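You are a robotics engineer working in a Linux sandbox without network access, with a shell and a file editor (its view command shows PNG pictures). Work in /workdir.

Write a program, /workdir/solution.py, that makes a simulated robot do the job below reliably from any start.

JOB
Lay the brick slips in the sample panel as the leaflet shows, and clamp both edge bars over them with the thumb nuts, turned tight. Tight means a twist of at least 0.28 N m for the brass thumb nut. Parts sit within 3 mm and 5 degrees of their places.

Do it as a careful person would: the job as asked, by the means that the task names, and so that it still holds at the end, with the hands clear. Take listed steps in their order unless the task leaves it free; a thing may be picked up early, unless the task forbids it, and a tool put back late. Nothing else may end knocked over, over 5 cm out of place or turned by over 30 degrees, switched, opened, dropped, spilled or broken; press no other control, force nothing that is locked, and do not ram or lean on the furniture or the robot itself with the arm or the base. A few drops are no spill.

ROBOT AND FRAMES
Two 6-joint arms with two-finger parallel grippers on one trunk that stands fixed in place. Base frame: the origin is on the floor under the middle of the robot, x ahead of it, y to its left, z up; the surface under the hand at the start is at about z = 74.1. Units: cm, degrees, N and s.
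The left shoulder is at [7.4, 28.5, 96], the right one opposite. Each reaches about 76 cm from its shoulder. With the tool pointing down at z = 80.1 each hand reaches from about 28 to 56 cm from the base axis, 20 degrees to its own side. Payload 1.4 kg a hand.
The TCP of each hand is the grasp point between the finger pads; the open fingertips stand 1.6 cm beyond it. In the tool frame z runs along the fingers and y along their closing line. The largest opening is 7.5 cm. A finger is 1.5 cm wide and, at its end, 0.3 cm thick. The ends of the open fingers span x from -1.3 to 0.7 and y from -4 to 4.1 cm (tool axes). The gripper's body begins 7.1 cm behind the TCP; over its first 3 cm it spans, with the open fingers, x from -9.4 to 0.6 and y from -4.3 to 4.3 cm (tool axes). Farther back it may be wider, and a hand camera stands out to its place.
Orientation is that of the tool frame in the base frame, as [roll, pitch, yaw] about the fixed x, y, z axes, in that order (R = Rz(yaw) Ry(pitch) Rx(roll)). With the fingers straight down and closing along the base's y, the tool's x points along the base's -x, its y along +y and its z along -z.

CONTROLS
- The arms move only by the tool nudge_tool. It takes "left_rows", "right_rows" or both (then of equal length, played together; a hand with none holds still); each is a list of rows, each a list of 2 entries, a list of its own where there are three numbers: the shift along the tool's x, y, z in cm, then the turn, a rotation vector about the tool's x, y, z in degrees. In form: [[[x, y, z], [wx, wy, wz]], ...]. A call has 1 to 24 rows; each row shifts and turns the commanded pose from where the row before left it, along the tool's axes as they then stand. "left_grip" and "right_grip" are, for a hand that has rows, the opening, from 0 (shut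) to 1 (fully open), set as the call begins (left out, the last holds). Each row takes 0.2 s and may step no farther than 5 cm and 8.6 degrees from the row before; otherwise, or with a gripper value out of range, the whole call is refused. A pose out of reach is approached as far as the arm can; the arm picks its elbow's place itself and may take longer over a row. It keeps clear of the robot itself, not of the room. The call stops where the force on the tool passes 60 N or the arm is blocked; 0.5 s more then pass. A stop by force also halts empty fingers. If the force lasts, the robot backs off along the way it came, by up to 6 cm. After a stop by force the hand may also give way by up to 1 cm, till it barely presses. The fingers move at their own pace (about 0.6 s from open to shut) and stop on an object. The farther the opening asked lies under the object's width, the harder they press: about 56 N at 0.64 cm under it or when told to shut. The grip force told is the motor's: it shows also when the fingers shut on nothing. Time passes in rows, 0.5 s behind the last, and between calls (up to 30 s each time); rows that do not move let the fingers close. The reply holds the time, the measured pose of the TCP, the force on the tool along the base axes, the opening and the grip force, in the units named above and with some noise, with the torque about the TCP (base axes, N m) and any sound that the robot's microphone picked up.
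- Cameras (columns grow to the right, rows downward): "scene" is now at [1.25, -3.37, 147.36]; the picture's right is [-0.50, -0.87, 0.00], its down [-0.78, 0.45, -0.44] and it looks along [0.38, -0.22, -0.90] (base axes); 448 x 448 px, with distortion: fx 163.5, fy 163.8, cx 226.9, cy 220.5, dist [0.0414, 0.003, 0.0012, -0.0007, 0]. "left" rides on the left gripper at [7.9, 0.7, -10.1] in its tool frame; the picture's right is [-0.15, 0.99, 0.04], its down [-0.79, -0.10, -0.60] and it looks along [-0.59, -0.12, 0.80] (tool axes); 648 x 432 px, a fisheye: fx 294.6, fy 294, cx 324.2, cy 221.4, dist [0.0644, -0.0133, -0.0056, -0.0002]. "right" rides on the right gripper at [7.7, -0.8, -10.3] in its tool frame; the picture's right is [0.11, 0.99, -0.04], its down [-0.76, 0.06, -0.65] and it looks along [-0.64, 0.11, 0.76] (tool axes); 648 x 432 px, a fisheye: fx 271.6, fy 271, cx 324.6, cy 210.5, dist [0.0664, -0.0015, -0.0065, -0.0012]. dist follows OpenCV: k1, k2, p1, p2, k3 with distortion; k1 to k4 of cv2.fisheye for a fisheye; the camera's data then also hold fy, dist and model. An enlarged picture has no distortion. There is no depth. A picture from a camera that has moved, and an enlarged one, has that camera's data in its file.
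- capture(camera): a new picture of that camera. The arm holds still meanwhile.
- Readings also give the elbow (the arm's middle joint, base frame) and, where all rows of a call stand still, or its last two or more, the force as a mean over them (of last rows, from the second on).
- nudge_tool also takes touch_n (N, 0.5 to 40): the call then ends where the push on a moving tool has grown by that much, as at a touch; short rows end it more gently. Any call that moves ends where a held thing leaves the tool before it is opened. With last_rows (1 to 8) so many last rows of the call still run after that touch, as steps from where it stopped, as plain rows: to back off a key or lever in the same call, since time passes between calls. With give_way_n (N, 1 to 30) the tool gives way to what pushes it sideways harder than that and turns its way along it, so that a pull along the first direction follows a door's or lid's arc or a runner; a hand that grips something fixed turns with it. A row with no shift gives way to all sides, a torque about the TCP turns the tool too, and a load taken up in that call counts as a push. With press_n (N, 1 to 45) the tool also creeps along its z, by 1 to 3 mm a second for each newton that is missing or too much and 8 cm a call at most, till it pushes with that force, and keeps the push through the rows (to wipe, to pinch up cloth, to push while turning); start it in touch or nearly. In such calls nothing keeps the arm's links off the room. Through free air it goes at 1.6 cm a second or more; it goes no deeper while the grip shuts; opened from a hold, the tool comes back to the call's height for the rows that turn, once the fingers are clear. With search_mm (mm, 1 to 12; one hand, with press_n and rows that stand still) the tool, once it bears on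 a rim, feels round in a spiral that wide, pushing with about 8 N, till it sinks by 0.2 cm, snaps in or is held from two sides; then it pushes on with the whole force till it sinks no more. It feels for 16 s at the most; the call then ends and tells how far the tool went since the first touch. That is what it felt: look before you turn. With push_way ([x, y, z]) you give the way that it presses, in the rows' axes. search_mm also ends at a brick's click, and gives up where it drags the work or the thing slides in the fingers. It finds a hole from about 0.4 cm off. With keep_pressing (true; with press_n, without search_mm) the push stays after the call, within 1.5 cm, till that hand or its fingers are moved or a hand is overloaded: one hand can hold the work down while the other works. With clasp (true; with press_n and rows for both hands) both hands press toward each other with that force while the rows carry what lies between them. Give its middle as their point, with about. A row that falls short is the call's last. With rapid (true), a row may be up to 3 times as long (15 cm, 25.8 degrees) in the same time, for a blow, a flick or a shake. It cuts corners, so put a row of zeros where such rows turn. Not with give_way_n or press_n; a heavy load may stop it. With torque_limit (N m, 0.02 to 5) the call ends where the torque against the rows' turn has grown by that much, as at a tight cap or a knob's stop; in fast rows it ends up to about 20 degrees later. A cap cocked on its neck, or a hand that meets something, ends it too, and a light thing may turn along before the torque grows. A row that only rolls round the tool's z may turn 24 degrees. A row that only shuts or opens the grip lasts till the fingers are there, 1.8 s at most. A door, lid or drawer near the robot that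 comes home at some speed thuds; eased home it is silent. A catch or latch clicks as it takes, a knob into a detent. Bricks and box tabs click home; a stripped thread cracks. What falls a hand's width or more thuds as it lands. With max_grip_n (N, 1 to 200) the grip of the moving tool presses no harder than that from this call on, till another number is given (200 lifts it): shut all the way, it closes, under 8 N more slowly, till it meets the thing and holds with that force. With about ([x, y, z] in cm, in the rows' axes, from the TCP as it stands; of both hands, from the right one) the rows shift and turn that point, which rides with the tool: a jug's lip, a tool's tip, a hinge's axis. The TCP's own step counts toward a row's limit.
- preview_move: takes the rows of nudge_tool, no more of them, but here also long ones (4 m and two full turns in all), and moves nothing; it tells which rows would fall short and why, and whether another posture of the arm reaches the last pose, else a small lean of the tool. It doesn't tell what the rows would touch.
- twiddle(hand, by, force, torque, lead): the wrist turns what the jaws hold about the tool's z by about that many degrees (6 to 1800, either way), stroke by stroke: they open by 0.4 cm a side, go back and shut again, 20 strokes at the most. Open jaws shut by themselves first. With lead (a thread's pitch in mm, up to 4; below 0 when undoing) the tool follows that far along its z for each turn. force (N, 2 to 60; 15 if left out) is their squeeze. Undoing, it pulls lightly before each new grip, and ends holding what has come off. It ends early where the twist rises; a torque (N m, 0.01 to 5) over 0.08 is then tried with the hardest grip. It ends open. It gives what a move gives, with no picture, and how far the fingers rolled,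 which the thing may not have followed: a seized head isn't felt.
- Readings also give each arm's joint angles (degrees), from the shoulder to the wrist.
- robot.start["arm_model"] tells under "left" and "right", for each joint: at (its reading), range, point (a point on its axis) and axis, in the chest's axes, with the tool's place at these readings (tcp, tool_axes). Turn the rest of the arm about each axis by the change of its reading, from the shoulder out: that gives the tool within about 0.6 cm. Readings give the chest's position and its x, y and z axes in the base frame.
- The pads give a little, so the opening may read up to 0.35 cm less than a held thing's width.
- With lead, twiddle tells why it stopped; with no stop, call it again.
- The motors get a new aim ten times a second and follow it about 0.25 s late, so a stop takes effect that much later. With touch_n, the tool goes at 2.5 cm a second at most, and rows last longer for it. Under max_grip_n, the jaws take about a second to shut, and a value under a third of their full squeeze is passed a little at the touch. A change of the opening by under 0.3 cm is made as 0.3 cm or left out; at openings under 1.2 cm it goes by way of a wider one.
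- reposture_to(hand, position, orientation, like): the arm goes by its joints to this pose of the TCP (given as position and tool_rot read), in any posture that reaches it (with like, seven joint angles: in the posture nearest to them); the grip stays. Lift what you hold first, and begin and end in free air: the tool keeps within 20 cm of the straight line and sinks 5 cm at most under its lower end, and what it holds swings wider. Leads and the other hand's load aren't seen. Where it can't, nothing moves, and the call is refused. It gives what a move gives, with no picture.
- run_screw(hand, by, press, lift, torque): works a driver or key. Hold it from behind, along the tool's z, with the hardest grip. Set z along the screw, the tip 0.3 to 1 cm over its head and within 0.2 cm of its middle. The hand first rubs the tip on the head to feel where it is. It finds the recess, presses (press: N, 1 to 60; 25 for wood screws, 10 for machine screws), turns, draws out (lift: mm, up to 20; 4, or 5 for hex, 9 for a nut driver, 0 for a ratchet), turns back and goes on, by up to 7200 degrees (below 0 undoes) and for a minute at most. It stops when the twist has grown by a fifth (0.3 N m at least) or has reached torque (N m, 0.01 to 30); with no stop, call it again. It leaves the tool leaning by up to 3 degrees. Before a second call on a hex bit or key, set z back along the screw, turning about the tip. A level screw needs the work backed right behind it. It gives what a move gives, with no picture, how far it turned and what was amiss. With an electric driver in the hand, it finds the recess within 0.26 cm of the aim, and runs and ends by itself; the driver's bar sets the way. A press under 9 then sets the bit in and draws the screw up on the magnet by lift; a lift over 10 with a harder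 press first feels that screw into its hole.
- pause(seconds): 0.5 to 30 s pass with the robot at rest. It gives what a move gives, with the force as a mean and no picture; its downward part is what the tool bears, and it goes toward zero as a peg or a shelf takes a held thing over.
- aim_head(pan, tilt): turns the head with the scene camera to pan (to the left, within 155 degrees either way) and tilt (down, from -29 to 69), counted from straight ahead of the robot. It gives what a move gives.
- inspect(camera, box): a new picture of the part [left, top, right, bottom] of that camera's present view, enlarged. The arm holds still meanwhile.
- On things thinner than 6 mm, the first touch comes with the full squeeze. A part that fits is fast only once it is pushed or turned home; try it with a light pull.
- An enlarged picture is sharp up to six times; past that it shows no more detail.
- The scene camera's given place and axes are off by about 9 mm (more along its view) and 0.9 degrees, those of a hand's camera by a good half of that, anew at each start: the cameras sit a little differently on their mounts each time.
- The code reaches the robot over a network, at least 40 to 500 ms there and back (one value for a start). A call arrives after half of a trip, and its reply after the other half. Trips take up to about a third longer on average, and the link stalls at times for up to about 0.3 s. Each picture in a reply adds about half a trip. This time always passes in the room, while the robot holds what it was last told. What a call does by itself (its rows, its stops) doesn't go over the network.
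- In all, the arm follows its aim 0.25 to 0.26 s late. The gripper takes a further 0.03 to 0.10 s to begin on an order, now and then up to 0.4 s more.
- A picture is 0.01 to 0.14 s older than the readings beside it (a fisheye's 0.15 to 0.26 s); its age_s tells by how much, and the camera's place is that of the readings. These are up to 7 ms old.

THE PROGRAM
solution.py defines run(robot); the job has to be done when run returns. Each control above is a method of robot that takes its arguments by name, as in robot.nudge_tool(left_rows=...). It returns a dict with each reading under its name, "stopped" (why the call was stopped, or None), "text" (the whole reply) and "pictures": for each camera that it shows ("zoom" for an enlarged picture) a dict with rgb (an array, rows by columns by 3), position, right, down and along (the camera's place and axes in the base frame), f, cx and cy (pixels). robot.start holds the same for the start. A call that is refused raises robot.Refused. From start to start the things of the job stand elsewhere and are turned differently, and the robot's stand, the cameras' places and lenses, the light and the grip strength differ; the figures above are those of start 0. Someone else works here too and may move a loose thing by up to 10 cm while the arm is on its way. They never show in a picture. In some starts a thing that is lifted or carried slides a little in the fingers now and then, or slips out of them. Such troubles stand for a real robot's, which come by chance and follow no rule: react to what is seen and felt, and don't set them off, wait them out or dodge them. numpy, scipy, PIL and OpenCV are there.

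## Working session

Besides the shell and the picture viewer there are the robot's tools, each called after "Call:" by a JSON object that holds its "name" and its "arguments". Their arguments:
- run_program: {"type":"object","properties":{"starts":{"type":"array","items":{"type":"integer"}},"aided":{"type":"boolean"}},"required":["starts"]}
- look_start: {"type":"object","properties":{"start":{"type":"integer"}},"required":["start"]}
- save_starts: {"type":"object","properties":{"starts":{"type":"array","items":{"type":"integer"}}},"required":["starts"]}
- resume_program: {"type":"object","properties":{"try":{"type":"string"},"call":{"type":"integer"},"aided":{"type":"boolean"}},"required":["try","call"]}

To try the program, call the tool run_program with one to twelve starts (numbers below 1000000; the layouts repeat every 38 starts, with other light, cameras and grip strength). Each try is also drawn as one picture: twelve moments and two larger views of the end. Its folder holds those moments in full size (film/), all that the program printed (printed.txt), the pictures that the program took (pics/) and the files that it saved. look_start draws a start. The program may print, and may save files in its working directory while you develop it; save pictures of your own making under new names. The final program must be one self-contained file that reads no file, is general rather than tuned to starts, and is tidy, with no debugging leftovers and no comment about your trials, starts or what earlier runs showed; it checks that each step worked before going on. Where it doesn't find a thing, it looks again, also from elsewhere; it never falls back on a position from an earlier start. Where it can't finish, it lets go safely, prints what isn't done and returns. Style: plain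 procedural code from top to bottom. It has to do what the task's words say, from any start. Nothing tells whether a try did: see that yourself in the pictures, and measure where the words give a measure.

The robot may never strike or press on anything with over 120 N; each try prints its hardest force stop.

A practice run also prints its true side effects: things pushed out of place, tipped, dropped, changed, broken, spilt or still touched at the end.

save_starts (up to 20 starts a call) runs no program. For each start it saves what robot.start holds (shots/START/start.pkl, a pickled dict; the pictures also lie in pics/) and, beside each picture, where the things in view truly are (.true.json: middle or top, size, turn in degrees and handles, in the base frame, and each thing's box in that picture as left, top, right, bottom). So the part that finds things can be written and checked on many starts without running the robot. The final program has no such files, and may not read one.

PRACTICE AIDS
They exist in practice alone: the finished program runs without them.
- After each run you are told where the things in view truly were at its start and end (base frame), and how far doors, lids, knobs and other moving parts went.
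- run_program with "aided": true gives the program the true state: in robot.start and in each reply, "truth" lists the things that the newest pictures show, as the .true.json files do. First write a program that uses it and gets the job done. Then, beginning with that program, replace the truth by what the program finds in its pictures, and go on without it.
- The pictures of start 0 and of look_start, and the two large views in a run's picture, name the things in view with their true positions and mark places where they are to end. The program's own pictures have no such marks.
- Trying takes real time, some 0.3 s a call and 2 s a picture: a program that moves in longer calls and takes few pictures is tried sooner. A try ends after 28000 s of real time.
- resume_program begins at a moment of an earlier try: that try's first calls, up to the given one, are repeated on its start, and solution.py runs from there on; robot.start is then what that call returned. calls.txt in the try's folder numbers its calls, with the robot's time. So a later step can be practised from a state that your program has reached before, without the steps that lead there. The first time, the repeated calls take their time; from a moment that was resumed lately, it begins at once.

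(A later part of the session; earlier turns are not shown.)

```bash
cd /workdir && cat src/e_arm.py src/f_skills.py
```

```text
# ---------------------------------------------------------------- moving an arm

def note(hand, reply):
    """Keeps an arm's readings. The first joint has play, so it trails its motor."""
    arm, read = arms[hand], pose(reply[hand + "_position"])
    read[:3, :3] = Rotation.from_euler("xyz", reply[hand + "_tool_rot"], degrees=True).as_matrix()
    joints = joints_for(hand, read)[0]
    swung = joints[0] - arm.get("joints", joints)[0]
    arm.update(read=read, joints=joints, opening=reply[hand + "_opening"],
               play=np.clip(arm.get("play", 0) - swung, -BASE_PLAY, BASE_PLAY))


def joints_now(hand):
    return arms[hand]["joints"] + [arms[hand]["play"], 0, 0, 0, 0, 0]


def hand_pose(hand):
    return true_pose(hand, arms[hand]["errors"], joints_now(hand))


def commanded(hand):
    """Where the motors are sent: beyond the aim by what friction holds each joint back, and by
    what it gives under the force that the fingertips are to push with."""
    arm = arms[hand]
    joints = joints_for(hand, arm["aim"])[0]
    tips = (link_poses(hand, joints + np.eye(7, 6))[-1] @ pose(FINGERTIP))[:, :3, 3]
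    torques = (tips[:6] - tips[6]) @ arm["push"] / np.radians(100)
    return link_poses(hand, joints + arm["drag"] + JOINT_GIVE * torques)[-1]


def send(robot, hand, aims, opening=None, push=(0, 0, 0), **options):
    """Leads the arm through the aims, which are poses as it reads them. Tells whether it got
    through without a stop."""
    arm, rows = arms[hand], []
    for aim in aims:
        before, change = commanded(hand), joints_for(hand, aim)[0] - joints_for(hand, arm["aim"])[0]
        full = JOINT_DRAG * [1, to_polar(hand, aim)[1] / 45, 1, 1, 1, 1]
        arm.update(aim=aim, drag=np.clip(arm["drag"] + 3 * change, -full, full), push=np.clip(push, arm["push"] - 2, arm["push"] + 2))
        step = inv(before) @ commanded(hand)
        turn = turn_of(step)
        count = int(1 + max(length(step[:3, 3]) / 4.5, length(turn) / 8))
        rows += [[(step[:3, 3] / count @ pose(turn=turn * i / count)[:3, :3]).tolist(), (turn / count).tolist()] for i in range(count)]
    if opening is not None:
        options[hand + "_grip"] = float(min(opening / FULL_OPENING, 1))
    for first in range(0, len(rows), 24):
        reply = robot.nudge_tool(**{hand + "_rows": rows[first:first + 24]}, **options)
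        note(hand, reply)
        if reply["stopped"] or "out of reach" in reply["text"]:
            arm.update(aim=arm["read"], push=np.zeros(3))
            return False
    return True


def set_opening(robot, hand, opening, **options):
    send(robot, hand, [arms[hand]["aim"]] * 6, opening, **options)


def move(robot, hand, goal, **options):
    """Moves the hand straight by what lies between it and the goal. Of the lead that the aim
    already has, only so much is kept, which bounds the push on anything in the way."""
    arm, bound = arms[hand], np.repeat([0.6, 2], 3)
    lead = gap(arm["read"], arm["aim"])
    step = gap(hand_pose(hand), goal) + np.clip(lead, -bound, bound) - lead
    count = int(1 + length(step[:3]) / 1.2)
    return send(robot, hand, [stepped(arm["aim"], step * share) for share in np.linspace(0.2 / count, 1, count + 1)], **options)


def is_within(miss, across, height, turn):
    return length(miss[:2]) < across and abs(miss[2]) < height and length(miss[3:]) < turn


def settle(robot, hand, goal, across, height, turn, tries=5):
    """Corrects the hand's pose until it is near enough to the goal."""
    for _ in range(tries):
        miss = gap(hand_pose(hand), goal)
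        if is_within(miss, across, height, turn):
            return True
        move(robot, hand, goal if abs(miss[2]) > height else raised(goal, -miss[2]))
    return is_within(gap(hand_pose(hand), goal), across, height, turn)


def travel(robot, hand, goal, opening=None):
    """Takes the hand to the goal over everything on the table."""
    arm = arms[hand]
    way = route(hand, hand_pose(hand), goal, arm["opening"] if opening is None else opening)
    arm["aim"] = arm["read"]
    through = send(robot, hand, link_poses(hand, readings_for(hand, way)[0])[-1], opening)
    arm["aim"] = arm["read"]
    if not through or not settle(robot, hand, goal, 0.9, 0.9, 3, 3):
        raise Trouble("the arm did not arrive")


def park(robot, hand):
    """Swings the arm aside, clear of the other arm and of the head camera's view."""
    rest = from_polar(hand, np.array([100 * SIDE[hand], 26, 0, 0, 0, 0]))
    if length(gap(hand_pose(hand), rest)[:3]) > 5:
        travel(robot, hand, rest)


# ---------------------------------------------------------------- the hand cameras

def look(robot, hand):
    """A picture by the hand's camera, with the hand itself and the lens's rim masked."""
    picture, T = prepared(robot.capture(camera=hand)["pictures"][hand]), hand_pose(hand)
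    picture["camera"] = T @ arms[hand]["mount"]
    rows, columns = np.indices(picture["usable"].shape)
    picture["usable"][np.hypot(columns - picture["cx"], rows - picture["cy"]) > 1.08 * picture["f"]] = 0
    for finger in finger_points(arms[hand]["opening"]).reshape(2, -1, 3):
        finger = np.vstack([finger, finger[-2:] + [(-2.5, 0, -4), (0, 0.5, -2.4)]])
        face = finger * [1, 0, 1] + xyz(y=np.sign(finger[0, 1]) * arms[hand]["opening"] / 2)
        blot(picture, apply(T, np.vstack([finger, face])), 4)
    for y in np.arange(-12, 12, 2):
        blot(picture, apply(T, [(0.7, y + dy, z) for dy in (0, 2) for z in (-6.8, -11)]), 4)
    return picture


def find_mount(robot, hand):
    """Measures where the camera sits on the hand, from the outline of the open fingers."""
    picture = prepared(robot.capture(camera=hand)["pictures"][hand])
    picture["camera"] = inv(arms[hand]["read"]) @ picture["camera"]
    fingers, score = fit(picture, np.eye(4), finger_edges, (0.7, 0.6, 0.7, 0.06, 0.06, 0.3))
    return score, inv(fingers) @ picture["camera"]


def calibration_views(hand):
    """Varied hand poses from which the camera sees much of the panel."""
    side, views = SIDE[hand], []
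    for along, across, height, yaw, tilt in ((8, -2, 17, -20, 0), (12, 2, 10, -75, 0), (-4, -3, 9, -85, 20), (-6, -4, 10, -10, 10),
                                             (13, -3, 9, 35, -10), (11, 3, 9, 0, 30), (4, -5, 9, -120, -5), (15, -4, 7, -30, 0)):
        middle = world["panel"][:3, 3] + (across, side * along, height)
        toward = (shoulder(hand) - middle) * [1, 1, 0]
        choices = tip_pose(middle + np.arange(0, 14, 2)[:, None] * toward / length(toward), side * yaw, tilt)
        views += list(choices[strain(hand, choices) < 2][:1])
    return views


def solve_errors(sights):
    """The arms' errors and the kit's scale that best explain the hand poses seen on the panel."""
    def split(unknowns):
        return dict(zip(SIDE, unknowns[1:].reshape(2, -1) * ERROR_SPREAD)), world["scale"] + 0.03 * unknowns[0]

    def misses(unknowns):
        (errors, scale), rows = split(unknowns), []
        for hand in SIDE:
            own = [sight for sight in sights if sight["hand"] == hand]
            if own:
                cameras = np.array([sight["camera"] for sight in own])
                cameras[:, :3, 3] *= scale / world["scale"]
                expected = true_pose(hand, errors[hand], np.array([sight["joints"] for sight in own]))
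                rows.append(gap(expected, world["panel"] @ cameras @ inv(arms[hand]["mount"])) / np.repeat([0.08, 0.15], 3))
        return np.vstack(rows)

    while True:
        unknowns = least_squares(lambda u: np.r_[misses(u).ravel(), u], np.zeros(1 + 2 * len(ERROR_SPREAD)), max_nfev=8).x
        worst = length(misses(unknowns))
        if worst.max() < 6 or len(sights) < 6:
            return split(unknowns)
        sights = [sight for sight, miss in zip(sights, worst) if miss < worst.max()]


def calibrate(robot):
    """Shows the panel to each hand camera from several sides, and works out where the fingers
    truly are for given readings, and how large the kit is."""
    sights = []
    map_obstacles()
    for hand in SIDE:
        best = 0
        for view in calibration_views(hand):
            travel(robot, hand, view, FULL_OPENING)
            if best < 0.72:
                score, mount = find_mount(robot, hand)
                if score > best:
                    best, arms[hand]["mount"] = score, mount
            sights.append({"hand": hand, "joints": joints_now(hand), "picture": look(robot, hand)})
        park(robot, hand)
    for shift, turn in ((1.2, 2.5), (0.4, 0.8), (0.15, 0.4)):
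        for sight in sights:
            hand, picture = sight["hand"], sight["picture"]
            T = true_pose(hand, arms[hand]["errors"], sight["joints"])
            picture["camera"] = T @ arms[hand]["mount"]
            panel, sight["score"] = fit(picture, world["panel"], panel_edges, [shift] * 3 + [turn] * 3, apply(inv(world["panel"]), T[:3, 3]))
            sight["camera"] = inv(panel) @ picture["camera"]
        good = [sight for sight in sights if sight["score"] > 0.35]
        if any(sum(sight["hand"] == hand for sight in good) < 2 for hand in SIDE):
            raise Trouble("a hand camera does not find the panel")
        errors, world["scale"] = solve_errors(good)
        for hand in SIDE:
            arms[hand]["errors"] = errors[hand]


# ---------------------------------------------------------------- handling parts

FOUND = 0.42


def top_colour(picture, kind, T):
    """The median of the channels over a part's top."""
    face = corners(kind)[6] * xyz(*np.meshgrid(np.linspace(-0.9, 0.9, 15), np.linspace(-0.8, 0.8, 7)), 1)
    pixels = project(picture, apply(T, face))
    seen = sample(picture["channels"], pixels)[sample(picture["usable"], pixels) > 0]
    return np.median(seen, 0) if len(seen) else np.zeros(3)


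def fit_part(picture, kind, guess, spread, pivot=None, loose=True):
    tint = top_colour(picture, kind, guess)[1:]
    if kind == "thumb nut":
        tint, spread = None, np.minimum(spread, (9, 9, 9, 1, 1, 0))
    pivot = xyz(z=size_of(kind)[2]) if pivot is None else pivot
    return fit(picture, guess, lambda eye: part_edges(kind, eye, loose), spread, pivot, tint)


def fit_panel(picture, hand, guess):
    """The panel's pose as this arm sees it."""
    near = apply(inv(guess), hand_pose(hand)[:3, 3])
    for shift, turn in ((0.2, 0.5), (0.7, 1.0)):
        panel, score = fit(picture, guess, panel_edges, (shift, shift, 0.2, 0.4, 0.4, turn), near)
        if score > 0.3:
            return panel
    raise Trouble("the panel is not where it was")


def sight_part(robot, hand, part, shift, turn):
    """Brings a loose part's pose up to date from the hand's camera."""
    T, score = fit_part(look(robot, hand), part["kind"], part["pose"], (shift, shift, 0.2, 0.4, 0.4, turn))
    if score < FOUND:
        raise Trouble(f"the {part['kind']} is not where it was")
    part["pose"] = T


def sight_load(robot, hand):
    """Measures how the part sits in the fingers. The smallest change that explains the picture
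    is taken: a turn between the pads first, then a slide. Gives the picture, with the part masked."""
    load, picture = arms[hand]["load"], look(robot, hand)
    kind, pads = load["kind"], apply(inv(load["pose"]), FINGERTIP - (0, 0, 0.4))
    if abs(arms[hand]["opening"] + 0.15 - size_of(kind)[1]) > 0.45:
        raise Trouble(f"the {kind} is not in the fingers")
    best, seen = 0, None
    least = (0.006, 0.003, 0.003, 0.05, 2, 0.05) if load["score"] else (0.06, 0.05, 0.04, 0.3, 2, 0.25)
    for spread in (least, (0.3, 0.05, 0.15, 0.5, 3, 0.3), (1.2, 0.1, 0.5, 1.5, 8, 0.5)):
        T, score = fit_part(picture, kind, hand_pose(hand) @ load["pose"], spread, pads)
        if score > best + 0.06:
            best, seen = score, T
        if best > max(load["score"] - 0.12, FOUND + 0.1):
            break
    if best < FOUND:
        raise Trouble(f"the {kind} sits badly in the fingers")
    load.update(pose=inv(hand_pose(hand)) @ seen, score=max(load["score"], best))
    blot(picture, apply(seen, corners(kind)), 4)
    return picture


def pick_up(robot, hand, part, grip):
    kind = part["kind"]
    travel(robot, hand, raised(part["pose"] @ grip, 6), opening_for(kind))
    sight_part(robot, hand, part, 0.8, 3)
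    move(robot, hand, raised(part["pose"] @ grip, 2.2))
    sight_part(robot, hand, part, 0.25, 1)
    goal = part["pose"] @ grip
    settle(robot, hand, raised(goal, 2.2), 0.25, 1.2, 1.5)
    move(robot, hand, goal, touch_n=25)
    for across in (0.6, 0.12 if kind == "thumb nut" else 0.35):
        too_low = max(gap(hand_pose(hand), goal)[2], 0)
        settle(robot, hand, raised(goal, -too_low - 0.15), across, 0.32, 2, 5)
    if not is_within(gap(hand_pose(hand), raised(goal, -0.3)), 0.6, 0.65, 3):
        raise Trouble(f"the fingers do not get round the {kind}")
    set_opening(robot, hand, 0)
    arms[hand]["load"] = {"kind": kind, "pose": inv(hand_pose(hand)) @ part["pose"], "score": 0}
    arms[hand]["load"]["pose"][1, 3] = 0
    world["parts"] = [other for other in world["parts"] if other is not part]
    move(robot, hand, raised(hand_pose(hand), 4))
    sight_load(robot, hand)


def open_and_leave(robot, hand, width):
    """Takes the strain off the arm, opens just enough to let go, and rises."""
    send(robot, hand, [arms[hand]["read"]] * 5, width + 0.45)
    arms[hand]["load"] = None
    move(robot, hand, raised(hand_pose(hand), 5.5))


def line_up(robot, hand, panel, target, across):
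    """Brings the held part to a pose in free air, given in the panel's frame, by sight. Gives
    the panel's pose as last seen."""
    load = arms[hand]["load"]
    move(robot, hand, panel @ target @ inv(load["pose"]))
    for _ in range(4):
        panel = fit_panel(sight_load(robot, hand), hand, panel)
        miss = gap(hand_pose(hand) @ load["pose"], panel @ target)
        if is_within(miss, across, 0.4, 3) and abs(miss[5]) * size_of(load["kind"])[0] < 100 * across:
            break
        settle(robot, hand, panel @ target @ inv(load["pose"]), 0.8 * across, 0.33, 0.6, 4)
    return panel


def carry_over(robot, hand, target):
    """Brings the held part well above a pose in the panel's frame. Gives the panel's pose as seen."""
    load = arms[hand]["load"]
    travel(robot, hand, world["panel"] @ raised(target, 3.8) @ inv(load["pose"]))
    panel = fit_panel(sight_load(robot, hand), hand, world["panel"])
    settle(robot, hand, panel @ raised(target, 3.8) @ inv(load["pose"]), 0.25, 0.9, 1)
    return panel


def seat_load(robot, hand, seat, target):
    """Lowers the held slip or bar into its seat and lets go."""
    load = arms[hand]["load"]
    kind, panel = load["kind"], carry_over(robot, hand, target)
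    mouth, across = (2.35, 0.1) if kind == "edge bar" else (1.3, 0.14)
    for _ in range(4):
        panel = line_up(robot, hand, panel, raised(target, mouth), across)
        # With a deep grip the fingertips come down on the ribs before the slip reaches the floor.
        tips = apply(inv(load["pose"]), finger_points(0))[:, 2].min()
        rest = 0 if kind == "edge bar" else max(0.75 * world["scale"] - tips, 0)
        for above in np.linspace(mouth, rest - 0.1, round(2 * mouth) + 1)[1:]:
            goal = panel @ raised(target, above) @ inv(load["pose"])
            if not move(robot, hand, goal, touch_n=25) or gap(goal, hand_pose(hand))[2] > 0.7:
                break
        panel = fit_panel(sight_load(robot, hand), hand, panel)
        miss = apply(inv(panel @ target) @ hand_pose(hand) @ load["pose"], corners(kind)[:4]) - corners(kind)[:4]
        if miss[:, 2].max() < rest + 0.35 and np.abs(miss[:, :2].mean(0)).max() < 0.25:
            break
    else:
        move(robot, hand, raised(hand_pose(hand), 4))
        raise Trouble(f"the {kind} does not go into its place")
    open_and_leave(robot, hand, size_of(kind)[1])
    picture = look(robot, hand)
    around = dict(picture, usable=picture["usable"].copy())
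    blot(around, apply(panel @ target, corners(kind, 0.3)), 2)
    panel = fit_panel(around, hand, panel)
    T, score = fit_part(picture, kind, panel @ target, (0.2, 0.2, 0.02, 0.1, 0.1, 1), loose=False)
    world["seated"][seat] = inv(panel) @ T


def set_down(robot, hand, spot):
    """Puts the held part on a free spot of the table."""
    load = arms[hand]["load"]
    travel(robot, hand, raised(spot, 4) @ inv(load["pose"]))
    sight_load(robot, hand)
    move(robot, hand, raised(spot, 1.5) @ inv(load["pose"]))
    move(robot, hand, raised(spot, -0.3) @ inv(load["pose"]), touch_n=25)
    world["parts"].append({"kind": load["kind"], "pose": spot})
    open_and_leave(robot, hand, size_of(load["kind"])[1] + 1)


def slide(robot, hand, part, press, shift):
    """Presses the shut fingers on a part and draws it over the table."""
    arm = arms[hand]
    travel(robot, hand, raised(part["pose"] @ press, 5), 0)
    sight_part(robot, hand, part, 0.8, 3)
    touch = part["pose"] @ press
    move(robot, hand, raised(touch, 1.2))
    move(robot, hand, raised(touch, -0.2), touch_n=25)
    send(robot, hand, [arm["aim"]] * 4, push=xyz(z=-7))
    shares = np.linspace(0, 1, int(4 + length(shift) / 0.7))
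    send(robot, hand, [pose(share * shift) @ arm["aim"] for share in shares], push=xyz(z=-7) + 4 * shift / length(shift))
    send(robot, hand, [arm["aim"]] * 4)
    part["pose"] = pose(apply(hand_pose(hand) - touch, FINGERTIP) * [1, 1, 0]) @ part["pose"]
    move(robot, hand, raised(hand_pose(hand), 6))
    sight_part(robot, hand, part, 1.0, 8)
```

```bash
cd /workdir && cat dev/hooks.py exp/x0.py exp/x2.py; cat tools/mk.sh tools/lg.sh tools/ed.py
```

```text
# ======== development hooks (never part of the final file)
import pickle, sys, time, os
np.set_printoptions(suppress=True, precision=2, linewidth=170)
_LOG = open('out.txt', 'w'); _FITS = []; _N = [0]; _LAST = {}
def log(*a):
    print('[%d t%.0f]' % (_N[0], _LAST.get('t', 0)), *a, file=_LOG); _LOG.flush()
class Spy:
    def __init__(s, r): s.r = r; s.start = r.start; s.Refused = r.Refused
    def __getattr__(s, n):
        def f(**k):
            rep = getattr(s.r, n)(**k); _N[0] += 1
            for key in ('t', 'truth'):
                if key in rep: _LAST[key] = rep[key]
            if 't' in rep: _LAST['rep'] = rep
            if rep.get('stopped'): log('STOP', n, rep['stopped'])
            for key in rep:
                if 'sound' in key or 'heard' in key or 'reach' in key: log('SOUND', key, rep[key])
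            if n == 'inspect' and k['camera'] == 'scene':
                p = dict(rep['pictures']['zoom']); p['rgb'] = cv2.imencode('.png', p['rgb'])[1]
                pickle.dump(dict(n=_N[0], box=k['box'], pic=p, truth=rep.get('truth')), open('scene.pkl', 'ab'))
            return rep
        return f
def overlay(picture, T, model, text='', guess=None):
    im = picture['rgb'][..., ::-1].copy(); im[picture['usable'] == 0] //= 2
    for TT, col in ((guess, (255, 80, 0)), (T, (0, 200, 0))):
        if TT is None: continue
        E = model(apply(inv(TT), picture['camera'][:3, 3]))
        for p in project(picture, apply(TT, E[:, :3])):
            if np.abs(p).max() < 2000: cv2.circle(im, (int(p[0] * 16), int(p[1] * 16)), 12 if TT is T else 6, col, -1, cv2.LINE_AA, 4)
    cv2.putText(im, text, (100, im.shape[0] - 10), 0, .6, (0, 255, 255), 2)
    return im
_fit = fit
def fit(picture, guess, model, spread, pivot=(0, 0, 0), tint=None):
    T, s = _fit(picture, guess, model, spread, pivot, tint)
    who = sys._getframe(1).f_code.co_name; loc = sys._getframe(1).f_locals
    if picture.get('model') == 'fisheye':
        meta = {k: v for k, v in picture.items() if k not in ('rgb', 'channels', 'usable')}
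        pickle.dump(dict(i=len(_FITS), who=who, up=sys._getframe(2).f_code.co_name, meta=meta, key=picture['rgb'][100:300:20, 200:400:20].tobytes(), usable=cv2.imencode('.png', picture['usable'])[1],
                         guess=guess, spread=spread, pivot=pivot, T=T, s=s, kind=loc.get('kind'), loose=loc.get('loose'), scale=world['scale'], seated=dict(world['seated'])), open('cases.pkl', 'ab'))
    if picture.get('model') == 'fisheye':
        d = gap(pose(pivot), inv(guess) @ T @ pose(pivot))
        log('   fit#%d' % len(_FITS), who, '%.2f' % s, d)
        _FITS.append(0)
        pickle.dump(cv2.imencode('.jpg', overlay(picture, T, model, '#%d %s %.2f' % (len(_FITS) - 1, who, s)), [1, 85])[1], open('fits.pkl', 'ab'))
    return T, s
NAMES = {'yellow brick slip': 'yellow slip', 'red brick slip': 'red slip', 'brown half slip': 'half slip', 'edge bar': 'edge bar', 'brass thumb nut': 'thumb nut'}
def tpose(t): return pose(t['centre'][:2] + [t['foot_top_z'][0]], (0, 0, t['yaw'] + (90 if t['name'] == 'edge bar' else 0)))
def true_world(tr):
    tr = list({(t['name'], tuple(t['centre'])): t for t in tr if 'centre' in t}.values())
    pan = [t for t in tr if t['name'] == 'sample panel'][0]
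    _LAST['pan'] = pan; world['panel'] = tpose(pan); world.setdefault('scale', pan['size'][0] / 45.2); world.setdefault('seated', {})
    world['parts'] = [dict(kind=NAMES[t['name']], pose=tpose(t)) for t in tr if t['name'] in NAMES and t['foot_top_z'][0] < table_height() + .5]
    H = np.zeros(MAP_SHAPE); P = np.concatenate([map_points(), H[..., None]], -1)
    for t in tr:
        if t['name'] not in NAMES and t is not pan:
            q = np.abs(apply(inv(tpose(t)), P)); s = np.array(t['size']); ins = (q[..., 0] < s[0] / 2) & (q[..., 1] < s[1] / 2)
            H = np.maximum(H, ins * s[2] * ((1 - q[..., 1] / (s[1] / 2)) if 'leaflet' in t['name'] else 1))
    world['clutter'] = H; world['table'] = P[..., 0] > 17
def true_off(kind, t):
    for x in _LAST.get('truth') or []:
        if x['name'] == 'sample panel': _LAST['pan'] = x
    c = [x for x in _LAST.get('truth') or [] if NAMES.get(x['name']) == kind]
    if not c or 'pan' not in _LAST: return None
    return min([np.r_[apply(inv(tpose(_LAST['pan'])), x['centre']) - t[:3, 3] - (0, 0, size_of(kind)[2] / 2), x['tilt']] for x in c], key=lambda v: length(v[:3]))
def _wrap(name, after):
    f = globals()[name]
    def g(*a, **k):
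        n = _N[0]
        try: r = f(*a, **k)
        except Trouble as e: log('TROUBLE in', name, e); raise
        after(r, _N[0] - n, *a, **k); return r
    globals()[name] = g
_wrap('settle', lambda r, n, robot, h, goal, *a, **k: n and log('  settle', r, n, gap(hand_pose(h), goal)))
_wrap('move', lambda r, n, robot, h, goal, **k: log('  move', gap(hand_pose(h), goal), 'lead', gap(arms[h]['read'], arms[h]['aim'])[:3], _LAST['rep'][h + '_force']))
_wrap('line_up', lambda r, n, robot, h, p, t, *a: log('  lined', n, gap(t, inv(r) @ hand_pose(h) @ arms[h]['load']['pose']), 'true', true_off(arms[h]['load']['kind'], t)))
_wrap('pick_up', lambda r, n, robot, h, part, grip: log('PICKED', h, part['kind'], n, 'vs plan', gap(np.eye(4), grip @ arms[h]['load']['pose']), 'open', arms[h]['opening'], size_of(part['kind'])[1]))
_wrap('seat_load', lambda r, n, robot, h, seat, t: log('SEATED', h, seat, n, gap(t, world['seated'][seat]) if seat in world['seated'] else None, 'true', true_off(SEATS[seat][0], t)))
def tiles(robot):
    tr=[];p=robot.start['pictures'].get('scene',dict(cx=226,cy=221,f=163))
    for k in (-1,0,1):
        u,v,w=p['cx']+p['f']*(.2+.72*k),p['cy']+.07*p['f'],.42*p['f']
        tr+=robot.inspect(camera='scene',box=[int(u-w),int(v-w),min(448,int(u+w)),int(v+w)])['truth']
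    return tr
def begin(robot):
    for hand in SIDE:
        arms[hand]={'push':np.zeros(3),'drag':np.zeros(6),'errors':np.zeros(len(ERROR_SPREAD))}
        note(hand,robot.start);arms[hand]['aim']=arms[hand]['read']
        arms[hand]['mount']=inv(arms[hand]['read'])@prepared(robot.start['pictures'][hand])['camera']
    true_world(robot.start['truth']);map_obstacles()
    for hand in SIDE: park(robot,hand)
    robot.aim_head(pan=0,tilt=60)
    true_world(tiles(robot)+robot.start['truth']);k=world['scale'];world['scale']*=1.015
    t=time.process_time();calibrate(robot);log('scale',k,world['scale'],time.process_time()-t)
    for h in SIDE: log(h,arms[h]['errors'],arms[h]['mount'][:3,3])
def where(kind,near):
    c=[t for t in _LAST['truth'] if NAMES.get(t['name'])==kind]
    t=min(c,key=lambda t:length(np.array(t['centre'])-near));return t['centre'],t['yaw'],t['tilt']
def run(robot):
    robot=Spy(robot);begin(robot)
    try:
      for kind in ('yellow slip','red slip','half slip','edge bar','thumb nut'):
        for _ in range(10):
            seats=[i for i in range(12) if SEATS[i][0]==kind and i not in world['seated']]
            if not seats: break
            plans=[(plan_move(p,seats,np.zeros),p) for p in world['parts'] if p['kind']==kind]
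            if not plans: break
            (c,hand,grip,seat,target),part=min(plans,key=lambda x:x[0][0])
            log('PLAN',kind,part['pose'][:2,3],c,hand,slant(grip),seat,target[:2,3])
            if c>1e9:
                t=time.time();(c,hand,press,shift),part=min([(plan_slide(p,np.zeros),p) for p in world['parts'] if p['kind']==kind],key=lambda x:x[0][0])
                log('PLAN slide',c,hand,shift,time.time()-t)
                if c>1e9: break
                map_obstacles(part)
                for h in SIDE:
                    if h!=hand: park(robot,h)
                slide(robot,hand,part,press,shift);continue
            if kind=='thumb nut': pickle.dump((world,arms),open('state%d.pkl'%_N[0],'wb'))
            map_obstacles(part)
            for h in SIDE:
                if h!=hand: park(robot,h)
            pick_up(robot,hand,part,grip)
            if seat is None: set_down(robot,hand,target)
            elif kind=='thumb nut':
                load=arms[hand]['load'];panel=world['panel']
                panel=carry_over(robot,hand,target)
                panel = line_up(robot, hand, panel, raised(target, 1.4), 0.1)
                move(robot, hand, raised(panel @ target, 0.3) @ inv(load["pose"]))
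                def st(r):
                    note(hand,r);log(gap(panel@target,hand_pose(hand)@load['pose']),where('thumb nut',hand_pose(hand)[:3,3]),{k:v for k,v in r.items() if not k.startswith(('left','right','chest','text','truth','pict','head'))})
                st(_LAST['rep']);log('nut in hand',load['pose'][:3,3])
                st(robot.nudge_tool(**{hand+'_rows':[[[0,0,0],[0,0,0]]]*3},press_n=6,search_mm=4))
                for i in range(3):
                    r=robot.twiddle(hand=hand,by=1800,force=25,torque=.35,lead=1.25);st(r)
                    fit_panel(look(robot,hand),hand,panel)
                    if r['stopped']: break
                arms[hand]['aim']=arms[hand]['read']
                open_and_leave(robot,hand,4);world['seated'][seat]=target
            else: seat_load(robot,hand,seat,target)
    except Trouble as e: log('END',e)
#!/bin/bash
# mk.sh exp [state.pkl]
cd /workdir; cat src/[a-g]_*.py dev/hooks.py exp/x0.py $1 > solution.py
if [ -n "$2" ]; then python3 -c "
import zlib,base64,sys
print('\nimport zlib,base64\nSTATE=zlib.decompress(base64.b64decode(%r))'%base64.b64encode(zlib.compress(open('$2','rb').read())))" >> solution.py; fi
cd /tmp; python3 -c "exec(open('/workdir/solution.py').read())"
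#!/bin/bash
awk -F'[][ ]' -v a=$2 -v b=$3 '$2>=a && $2<=b' /workdir/runs/$1/out.txt | cut -c1-${4:-135}
import re
def sub(f,a,b,n=1):
    s=open(f).read();assert a in s,(f,a);open(f,'w').write(s.replace(a,b,n))
def subfn(f,name,new):
    s=open(f).read()
    i=s.index('\ndef %s('%name)+1;m=re.search(r'\n\n\n',s[i:]);j=i+m.start() if m else len(s)
    open(f,'w').write(s[:i]+new.strip('\n')+s[j:] if new else s[:i]+s[j+3:])
A,B,C,D,E,F,G=['/workdir/src/'+n+'.py' for n in 'a_geom b_vision c_survey d_plan e_arm f_skills g_main'.split()]
```

```bash
cd /workdir && cat exp/x7.py exp/x8.py exp/x9.py; cat tools/fits.py; cat layouts.txt | head -45
```

```text
def run(robot):
    robot=Spy(robot)
    w,a=pickle.loads(STATE);world.update(w);arms.update(a)
    for _ in range(4):
        kind='thumb nut';seats=[i for i in (10,11) if i not in world['seated']]
        map_obstacles()
        for h in SIDE: park(robot,h)
        true_world(tiles(robot))
        (c,hand,grip,seat,target),part=min([(plan_move(p,seats,np.zeros),p) for p in world['parts'] if p['kind']==kind],key=lambda x:x[0][0])
        log('PLAN',kind,part['pose'][:2,3],c,hand,slant(grip),seat,target[:2,3])
        map_obstacles(part)
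        try: pick_up(robot,hand,part,grip)
        except Trouble: continue
        if seat is None: set_down(robot,hand,target);continue
        load=arms[hand]['load']
        panel=carry_over(robot,hand,target)
        panel = line_up(robot, hand, panel, raised(target, 1.4), 0.1)
        pickle.dump((world,arms,hand,panel,target),open('state%d.pkl'%_N[0],'wb'))
        move(robot, hand, raised(panel @ target, 0.8) @ inv(load["pose"]))
        def st(r):
            note(hand,r);r2=robot.capture(camera=hand);log(gap(panel@target,hand_pose(hand)@load['pose']),true_off(kind,target),where(kind,hand_pose(hand)[:3,3])[1],{k:v for k,v in r.items() if not k.startswith(('left_','right_','chest','text','truth','pict','head'))})
        st(_LAST['rep']);log('nut in hand',load['pose'][:3,3])
        st(robot.nudge_tool(**{hand+'_rows':[[[0,0,0],[0,0,0]]]*3},press_n=6,search_mm=4))
        for i in range(3):
            r=robot.twiddle(hand=hand,by=1800,force=25,torque=.35,lead=1.25);st(r)
            if r['stopped']: break
        break
def torques(hand):
    r=_LAST['rep'];q=arms[hand]['joints'];T=link_poses(hand,q+np.eye(7,6))[-1];J=gap(T[6],T[:6])
    return J[:,:3]@r[hand+'_force']/np.radians(100)+J[:,3:]@r[hand+'_wrist_torque'],J
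def run(robot):
    robot=Spy(robot)
    w,a,hand,panel,target=pickle.loads(STATE);world.update(w);arms.update(a);arm=arms[hand];load=arm['load'];kind='thumb nut'
    load['pose']=pose((.2,-.15,-.3))@load['pose']
    def st(tag,pic=True):
        r=_LAST['rep'];tq,J=torques(hand)
        A=np.c_[J[:,:3]/np.radians(100),J[:,5]];W=1/np.array([.4,.9,.5,.06,.06,.02]);x=np.linalg.lstsq(A*W[:,None],tq*W,rcond=None)[0]
        if pic: robot.capture(camera=hand)
        log(tag,gap(panel@target,hand_pose(hand)@load['pose'])[:5],'J6 %.0f'%arm['joints'][5],*((true_off(kind,target),where(kind,hand_pose(hand)[:3,3])[1]) if pic else ()),'F',r[hand+'_force'],'Tz',r[hand+'_wrist_torque'][2],'est',x,arm['opening'],r[hand+'_gripper_force'])
    def at(h,turn): return panel@target@pose((0,0,h),(0,0,turn))@inv(load['pose'])
    settle(robot,hand,at(1.4,0),.08,.3,1);st('over')
    for h in (1.0,.6,.3): move(robot,hand,at(h,0),touch_n=25);st('down')
    def orbit(h,a,b,opening,**k):
        way=np.array([at(h,t) for t in np.r_[[a]*4,np.linspace(a,b,int(2+abs(a-b)/7.5))[1:]]])
        return send(robot,hand,link_poses(hand,readings_for(hand,way)[0])[-1],opening,**k)
    h=.45;a=0
    for i in range(16):
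        orbit(h,a,-110,0,max_grip_n=15);st('turned')
        a=30;h=max(h-.04,.15)
        orbit(h,-110,a,3.8);st('back',False)
        pickle.dump((world,arms,hand,panel,target),open('state%d.pkl'%_N[0],'wb'))
def torques(hand):
    r=_LAST['rep'];q=arms[hand]['joints'];T=link_poses(hand,q+np.eye(7,6))[-1];J=gap(T[6],T[:6])
    return J[:,:3]@r[hand+'_force']/np.radians(100)+J[:,3:]@r[hand+'_wrist_torque'],J
def run(robot):
    robot=Spy(robot)
    w,a,hand,panel,target=pickle.loads(STATE);world.update(w);arms.update(a);arm=arms[hand];load=arm['load'];kind='thumb nut'
    load['pose']=pose((-.2,0,0))@load['pose']
    def st(tag,pic=True):
        r=_LAST['rep'];tq,J=torques(hand)
        A=np.c_[J[:,:3]/np.radians(100),J[:,5]];W=1/np.array([.4,.9,.5,.06,.06,.02]);x=np.linalg.lstsq(A*W[:,None],tq*W,rcond=None)[0]
        if pic: robot.capture(camera=hand)
        log(tag,gap(panel@target,hand_pose(hand)@load['pose'])[:5],'J6 %.0f'%arm['joints'][5],*((true_off(kind,target),where(kind,hand_pose(hand)[:3,3])[1]) if pic else ()),'F',r[hand+'_force'],'Tz',r[hand+'_wrist_torque'][2],'est',x,arm['opening'],r[hand+'_gripper_force'])
    def at(h,turn): return panel@target@pose((0,0,h),(0,0,turn))@inv(load['pose'])
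    def orbit(h,a,b,opening,**k):
        way=np.array([at(h,t) for t in np.r_[[a]*4,np.linspace(a,b,int(2+abs(a-b)/7.5))[1:]]])
        return send(robot,hand,link_poses(hand,readings_for(hand,way)[0])[-1],opening,**k)
    h=.1
    settle(robot,hand,at(h,30),.1,.3,1)
    send(robot,hand,[arm['aim']]*7,0,max_grip_n=200);st('shut')
    for t in [20,10,0,-6]+list(range(-8,-60,-2)):
        send(robot,hand,link_poses(hand,readings_for(hand,at(h,t)[None])[0])[-1]);st('t%d'%t)
        if _LAST['rep'][hand+'_wrist_torque'][2]>1.0: break
import sys,pickle,cv2
sys.path.insert(0,'/workdir/tools');from mont import mont
def loadall(f):
    L=[];f=open(f,'rb')
    try:
        while 1:L.append(pickle.load(f))
    except EOFError: return L
if __name__=='__main__':
    L=loadall(sys.argv[1]+'/fits.pkl');ids=[int(a) for a in sys.argv[2:]]
    mont([cv2.imdecode(L[i],1) for i in ids],'/tmp/a.png',2 if len(ids)<=4 else 3,1 if len(ids)<=4 else .75)
-- 0
   sample p [43.6, 20.1, 4.2] [74.1, 78.3] [([38.7, -32.9], -103.0)]
   yellow b [18.7, 5.5, 1.4] [74.1, 75.5] [([39.0, 1.1], -132.0), ([29.7, -61.9], -6.0)]
   red bric [18.7, 5.5, 1.4] [74.1, 75.5] [([41.2, 16.2], 177.0), ([25.8, -73.3], 147.0)]
   brown ha [8.9, 5.5, 1.4] [74.1, 75.5] [([52.3, -0.8], 161.0), ([55.7, 10.6], 46.0), ([54.4, -76.7], -28.0), ([50.4, -65.8], -140.0)]
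   edge bar [3.7, 19.3, 1.0] [74.1, 75.1] [([24.2, -14.0], -14.0), ([23.4, -35.7], -15.0)]
   brass th [2.5, 2.5, 1.4] [74.1, 75.5] [([53.1, -49.5], 83.0), ([56.9, -16.5], 111.0)]
   other [('fence nut', [48.9, 30.4]), ('cross screwdriver', [36.0, 39.8])]
-- 1
   sample p [48.7, 22.4, 4.7] [74.5, 79.2] [([42.6, -17.7], -84.0)]
   leaflet [44.5, 20.4, 28.1] [74.5, 102.6] [([72.9, -14.7], -84.0)]
   yellow b [20.9, 6.1, 1.6] [74.5, 76.1] [([34.6, 29.2], 86.0), ([38.9, -58.4], 16.0)]
   red bric [20.9, 6.1, 1.6] [74.5, 76.1] [([33.5, 13.3], -1.0), ([39.3, -47.7], -1.0)]
   brown ha [9.9, 6.1, 1.6] [74.5, 76.1] [([45.6, 26.8], -179.0), ([62.5, 18.1], -18.0), ([71.1, -43.7], 169.0), ([59.6, -58.6], 84.0)]
   edge bar [4.1, 21.5, 1.1] [74.5, 75.6] [([24.1, -5.2], 6.0), ([28.3, -31.0], 8.0)]
   brass th [2.8, 2.8, 1.6] [74.5, 76.1] [([59.0, -15.8], 70.0), ([60.0, -20.7], 54.0)]
   other [('fence nut', [39.2, 45.9])]
-- 2
   sample p [43.1, 19.9, 4.2] [73.2, 77.4] [([45.0, -18.7], -89.0)]
   yellow b [18.5, 5.4, 1.4] [73.2, 74.6] [([40.2, 14.2], 173.0), ([36.8, -59.9], 164.0)]
   red bric [18.5, 5.4, 1.4] [73.2, 74.6] [([36.8, -47.9], -29.0), ([45.6, 27.0], -24.0)]
   brown ha [8.8, 5.4, 1.4] [73.2, 74.6] [([72.3, 5.1], -22.0), ([64.4, 19.4], -70.0), ([71.0, -46.7], 23.0), ([59.1, -58.7], -75.0)]
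   edge bar [3.6, 19.1, 1.0] [73.2, 74.1] [([28.7, -2.4], -6.0), ([29.2, -26.2], 1.0)]
   brass th [2.5, 2.5, 1.4] [73.2, 74.6] [([56.1, 7.8], -63.0), ([54.1, -48.7], 7.0)]
   other [('fence nut', [52.4, 43.5]), ('cross screwdriver', [44.0, 60.8]), ('handle knob', [58.4, 43.0])]
-- 3
   sample p [46.5, 21.4, 4.5] [73.6, 78.1] [([38.4, -14.8], -95.0)]
   leaflet [40.3, 18.5, 25.5] [73.6, 99.1] [([68.6, -17.3], -95.0)]
   yellow b [20.0, 5.9, 1.5] [73.6, 75.1] [([33.3, 24.9], -7.0), ([28.5, -45.0], 8.0)]
   red bric [20.0, 5.9, 1.5] [73.6, 75.1] [([34.3, 15.9], -12.0), ([29.4, -61.2], 142.0)]
   brown ha [9.5, 5.9, 1.5] [73.6, 75.1] [([57.2, 7.5], -113.0), ([34.4, 36.2], -109.0), ([59.3, -42.6], 7.0), ([52.2, -57.6], -150.0)]
   edge bar [3.9, 20.6, 1.0] [73.6, 74.6] [([24.8, -1.5], -5.0), ([21.9, -25.5], -5.0)]
   brass th [2.7, 2.7, 1.5] [73.6, 75.1] [([52.1, 17.8], -47.0), ([36.4, -50.8], 133.0)]
   other [('fence nut', [46.3, 46.8])]
-- 4
   sample p [47.8, 22.0, 4.7] [73.0, 77.7] [([35.6, -31.4], -94.0)]
   yellow b [20.5, 6.0, 1.6] [73.0, 74.6] [([32.1, -61.7], -180.0), ([36.1, -1.8], 174.0)]
   red bric [20.5, 6.0, 1.6] [73.0, 74.6] [([34.1, 8.9], -13.0), ([24.2, -72.4], -14.0)]
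   brown ha [9.7, 6.0, 1.6] [73.0, 74.6] [([32.0, 20.7], 0.0), ([56.2, -0.3], -159.0), ([56.2, -58.5], -3.0), ([44.9, -74.1], -41.0)]
   edge bar [4.0, 21.2, 1.1] [73.0, 74.1] [([20.6, -16.6], -7.0), ([18.9, -44.3], -9.0)]
   brass th [2.8, 2.8, 1.6] [73.0, 74.6] [([56.6, -12.2], 17.0), ([46.2, -63.6], 5.0)]
   other [('fence nut', [45.8, 29.6])]
-- 5
   sample p [46.5, 21.4, 4.5] [73.8, 78.3] [([37.0, -19.5], -95.0)]
   leaflet [39.7, 18.2, 25.1] [73.8, 98.9] [([71.0, -28.6], -89.0)]
```

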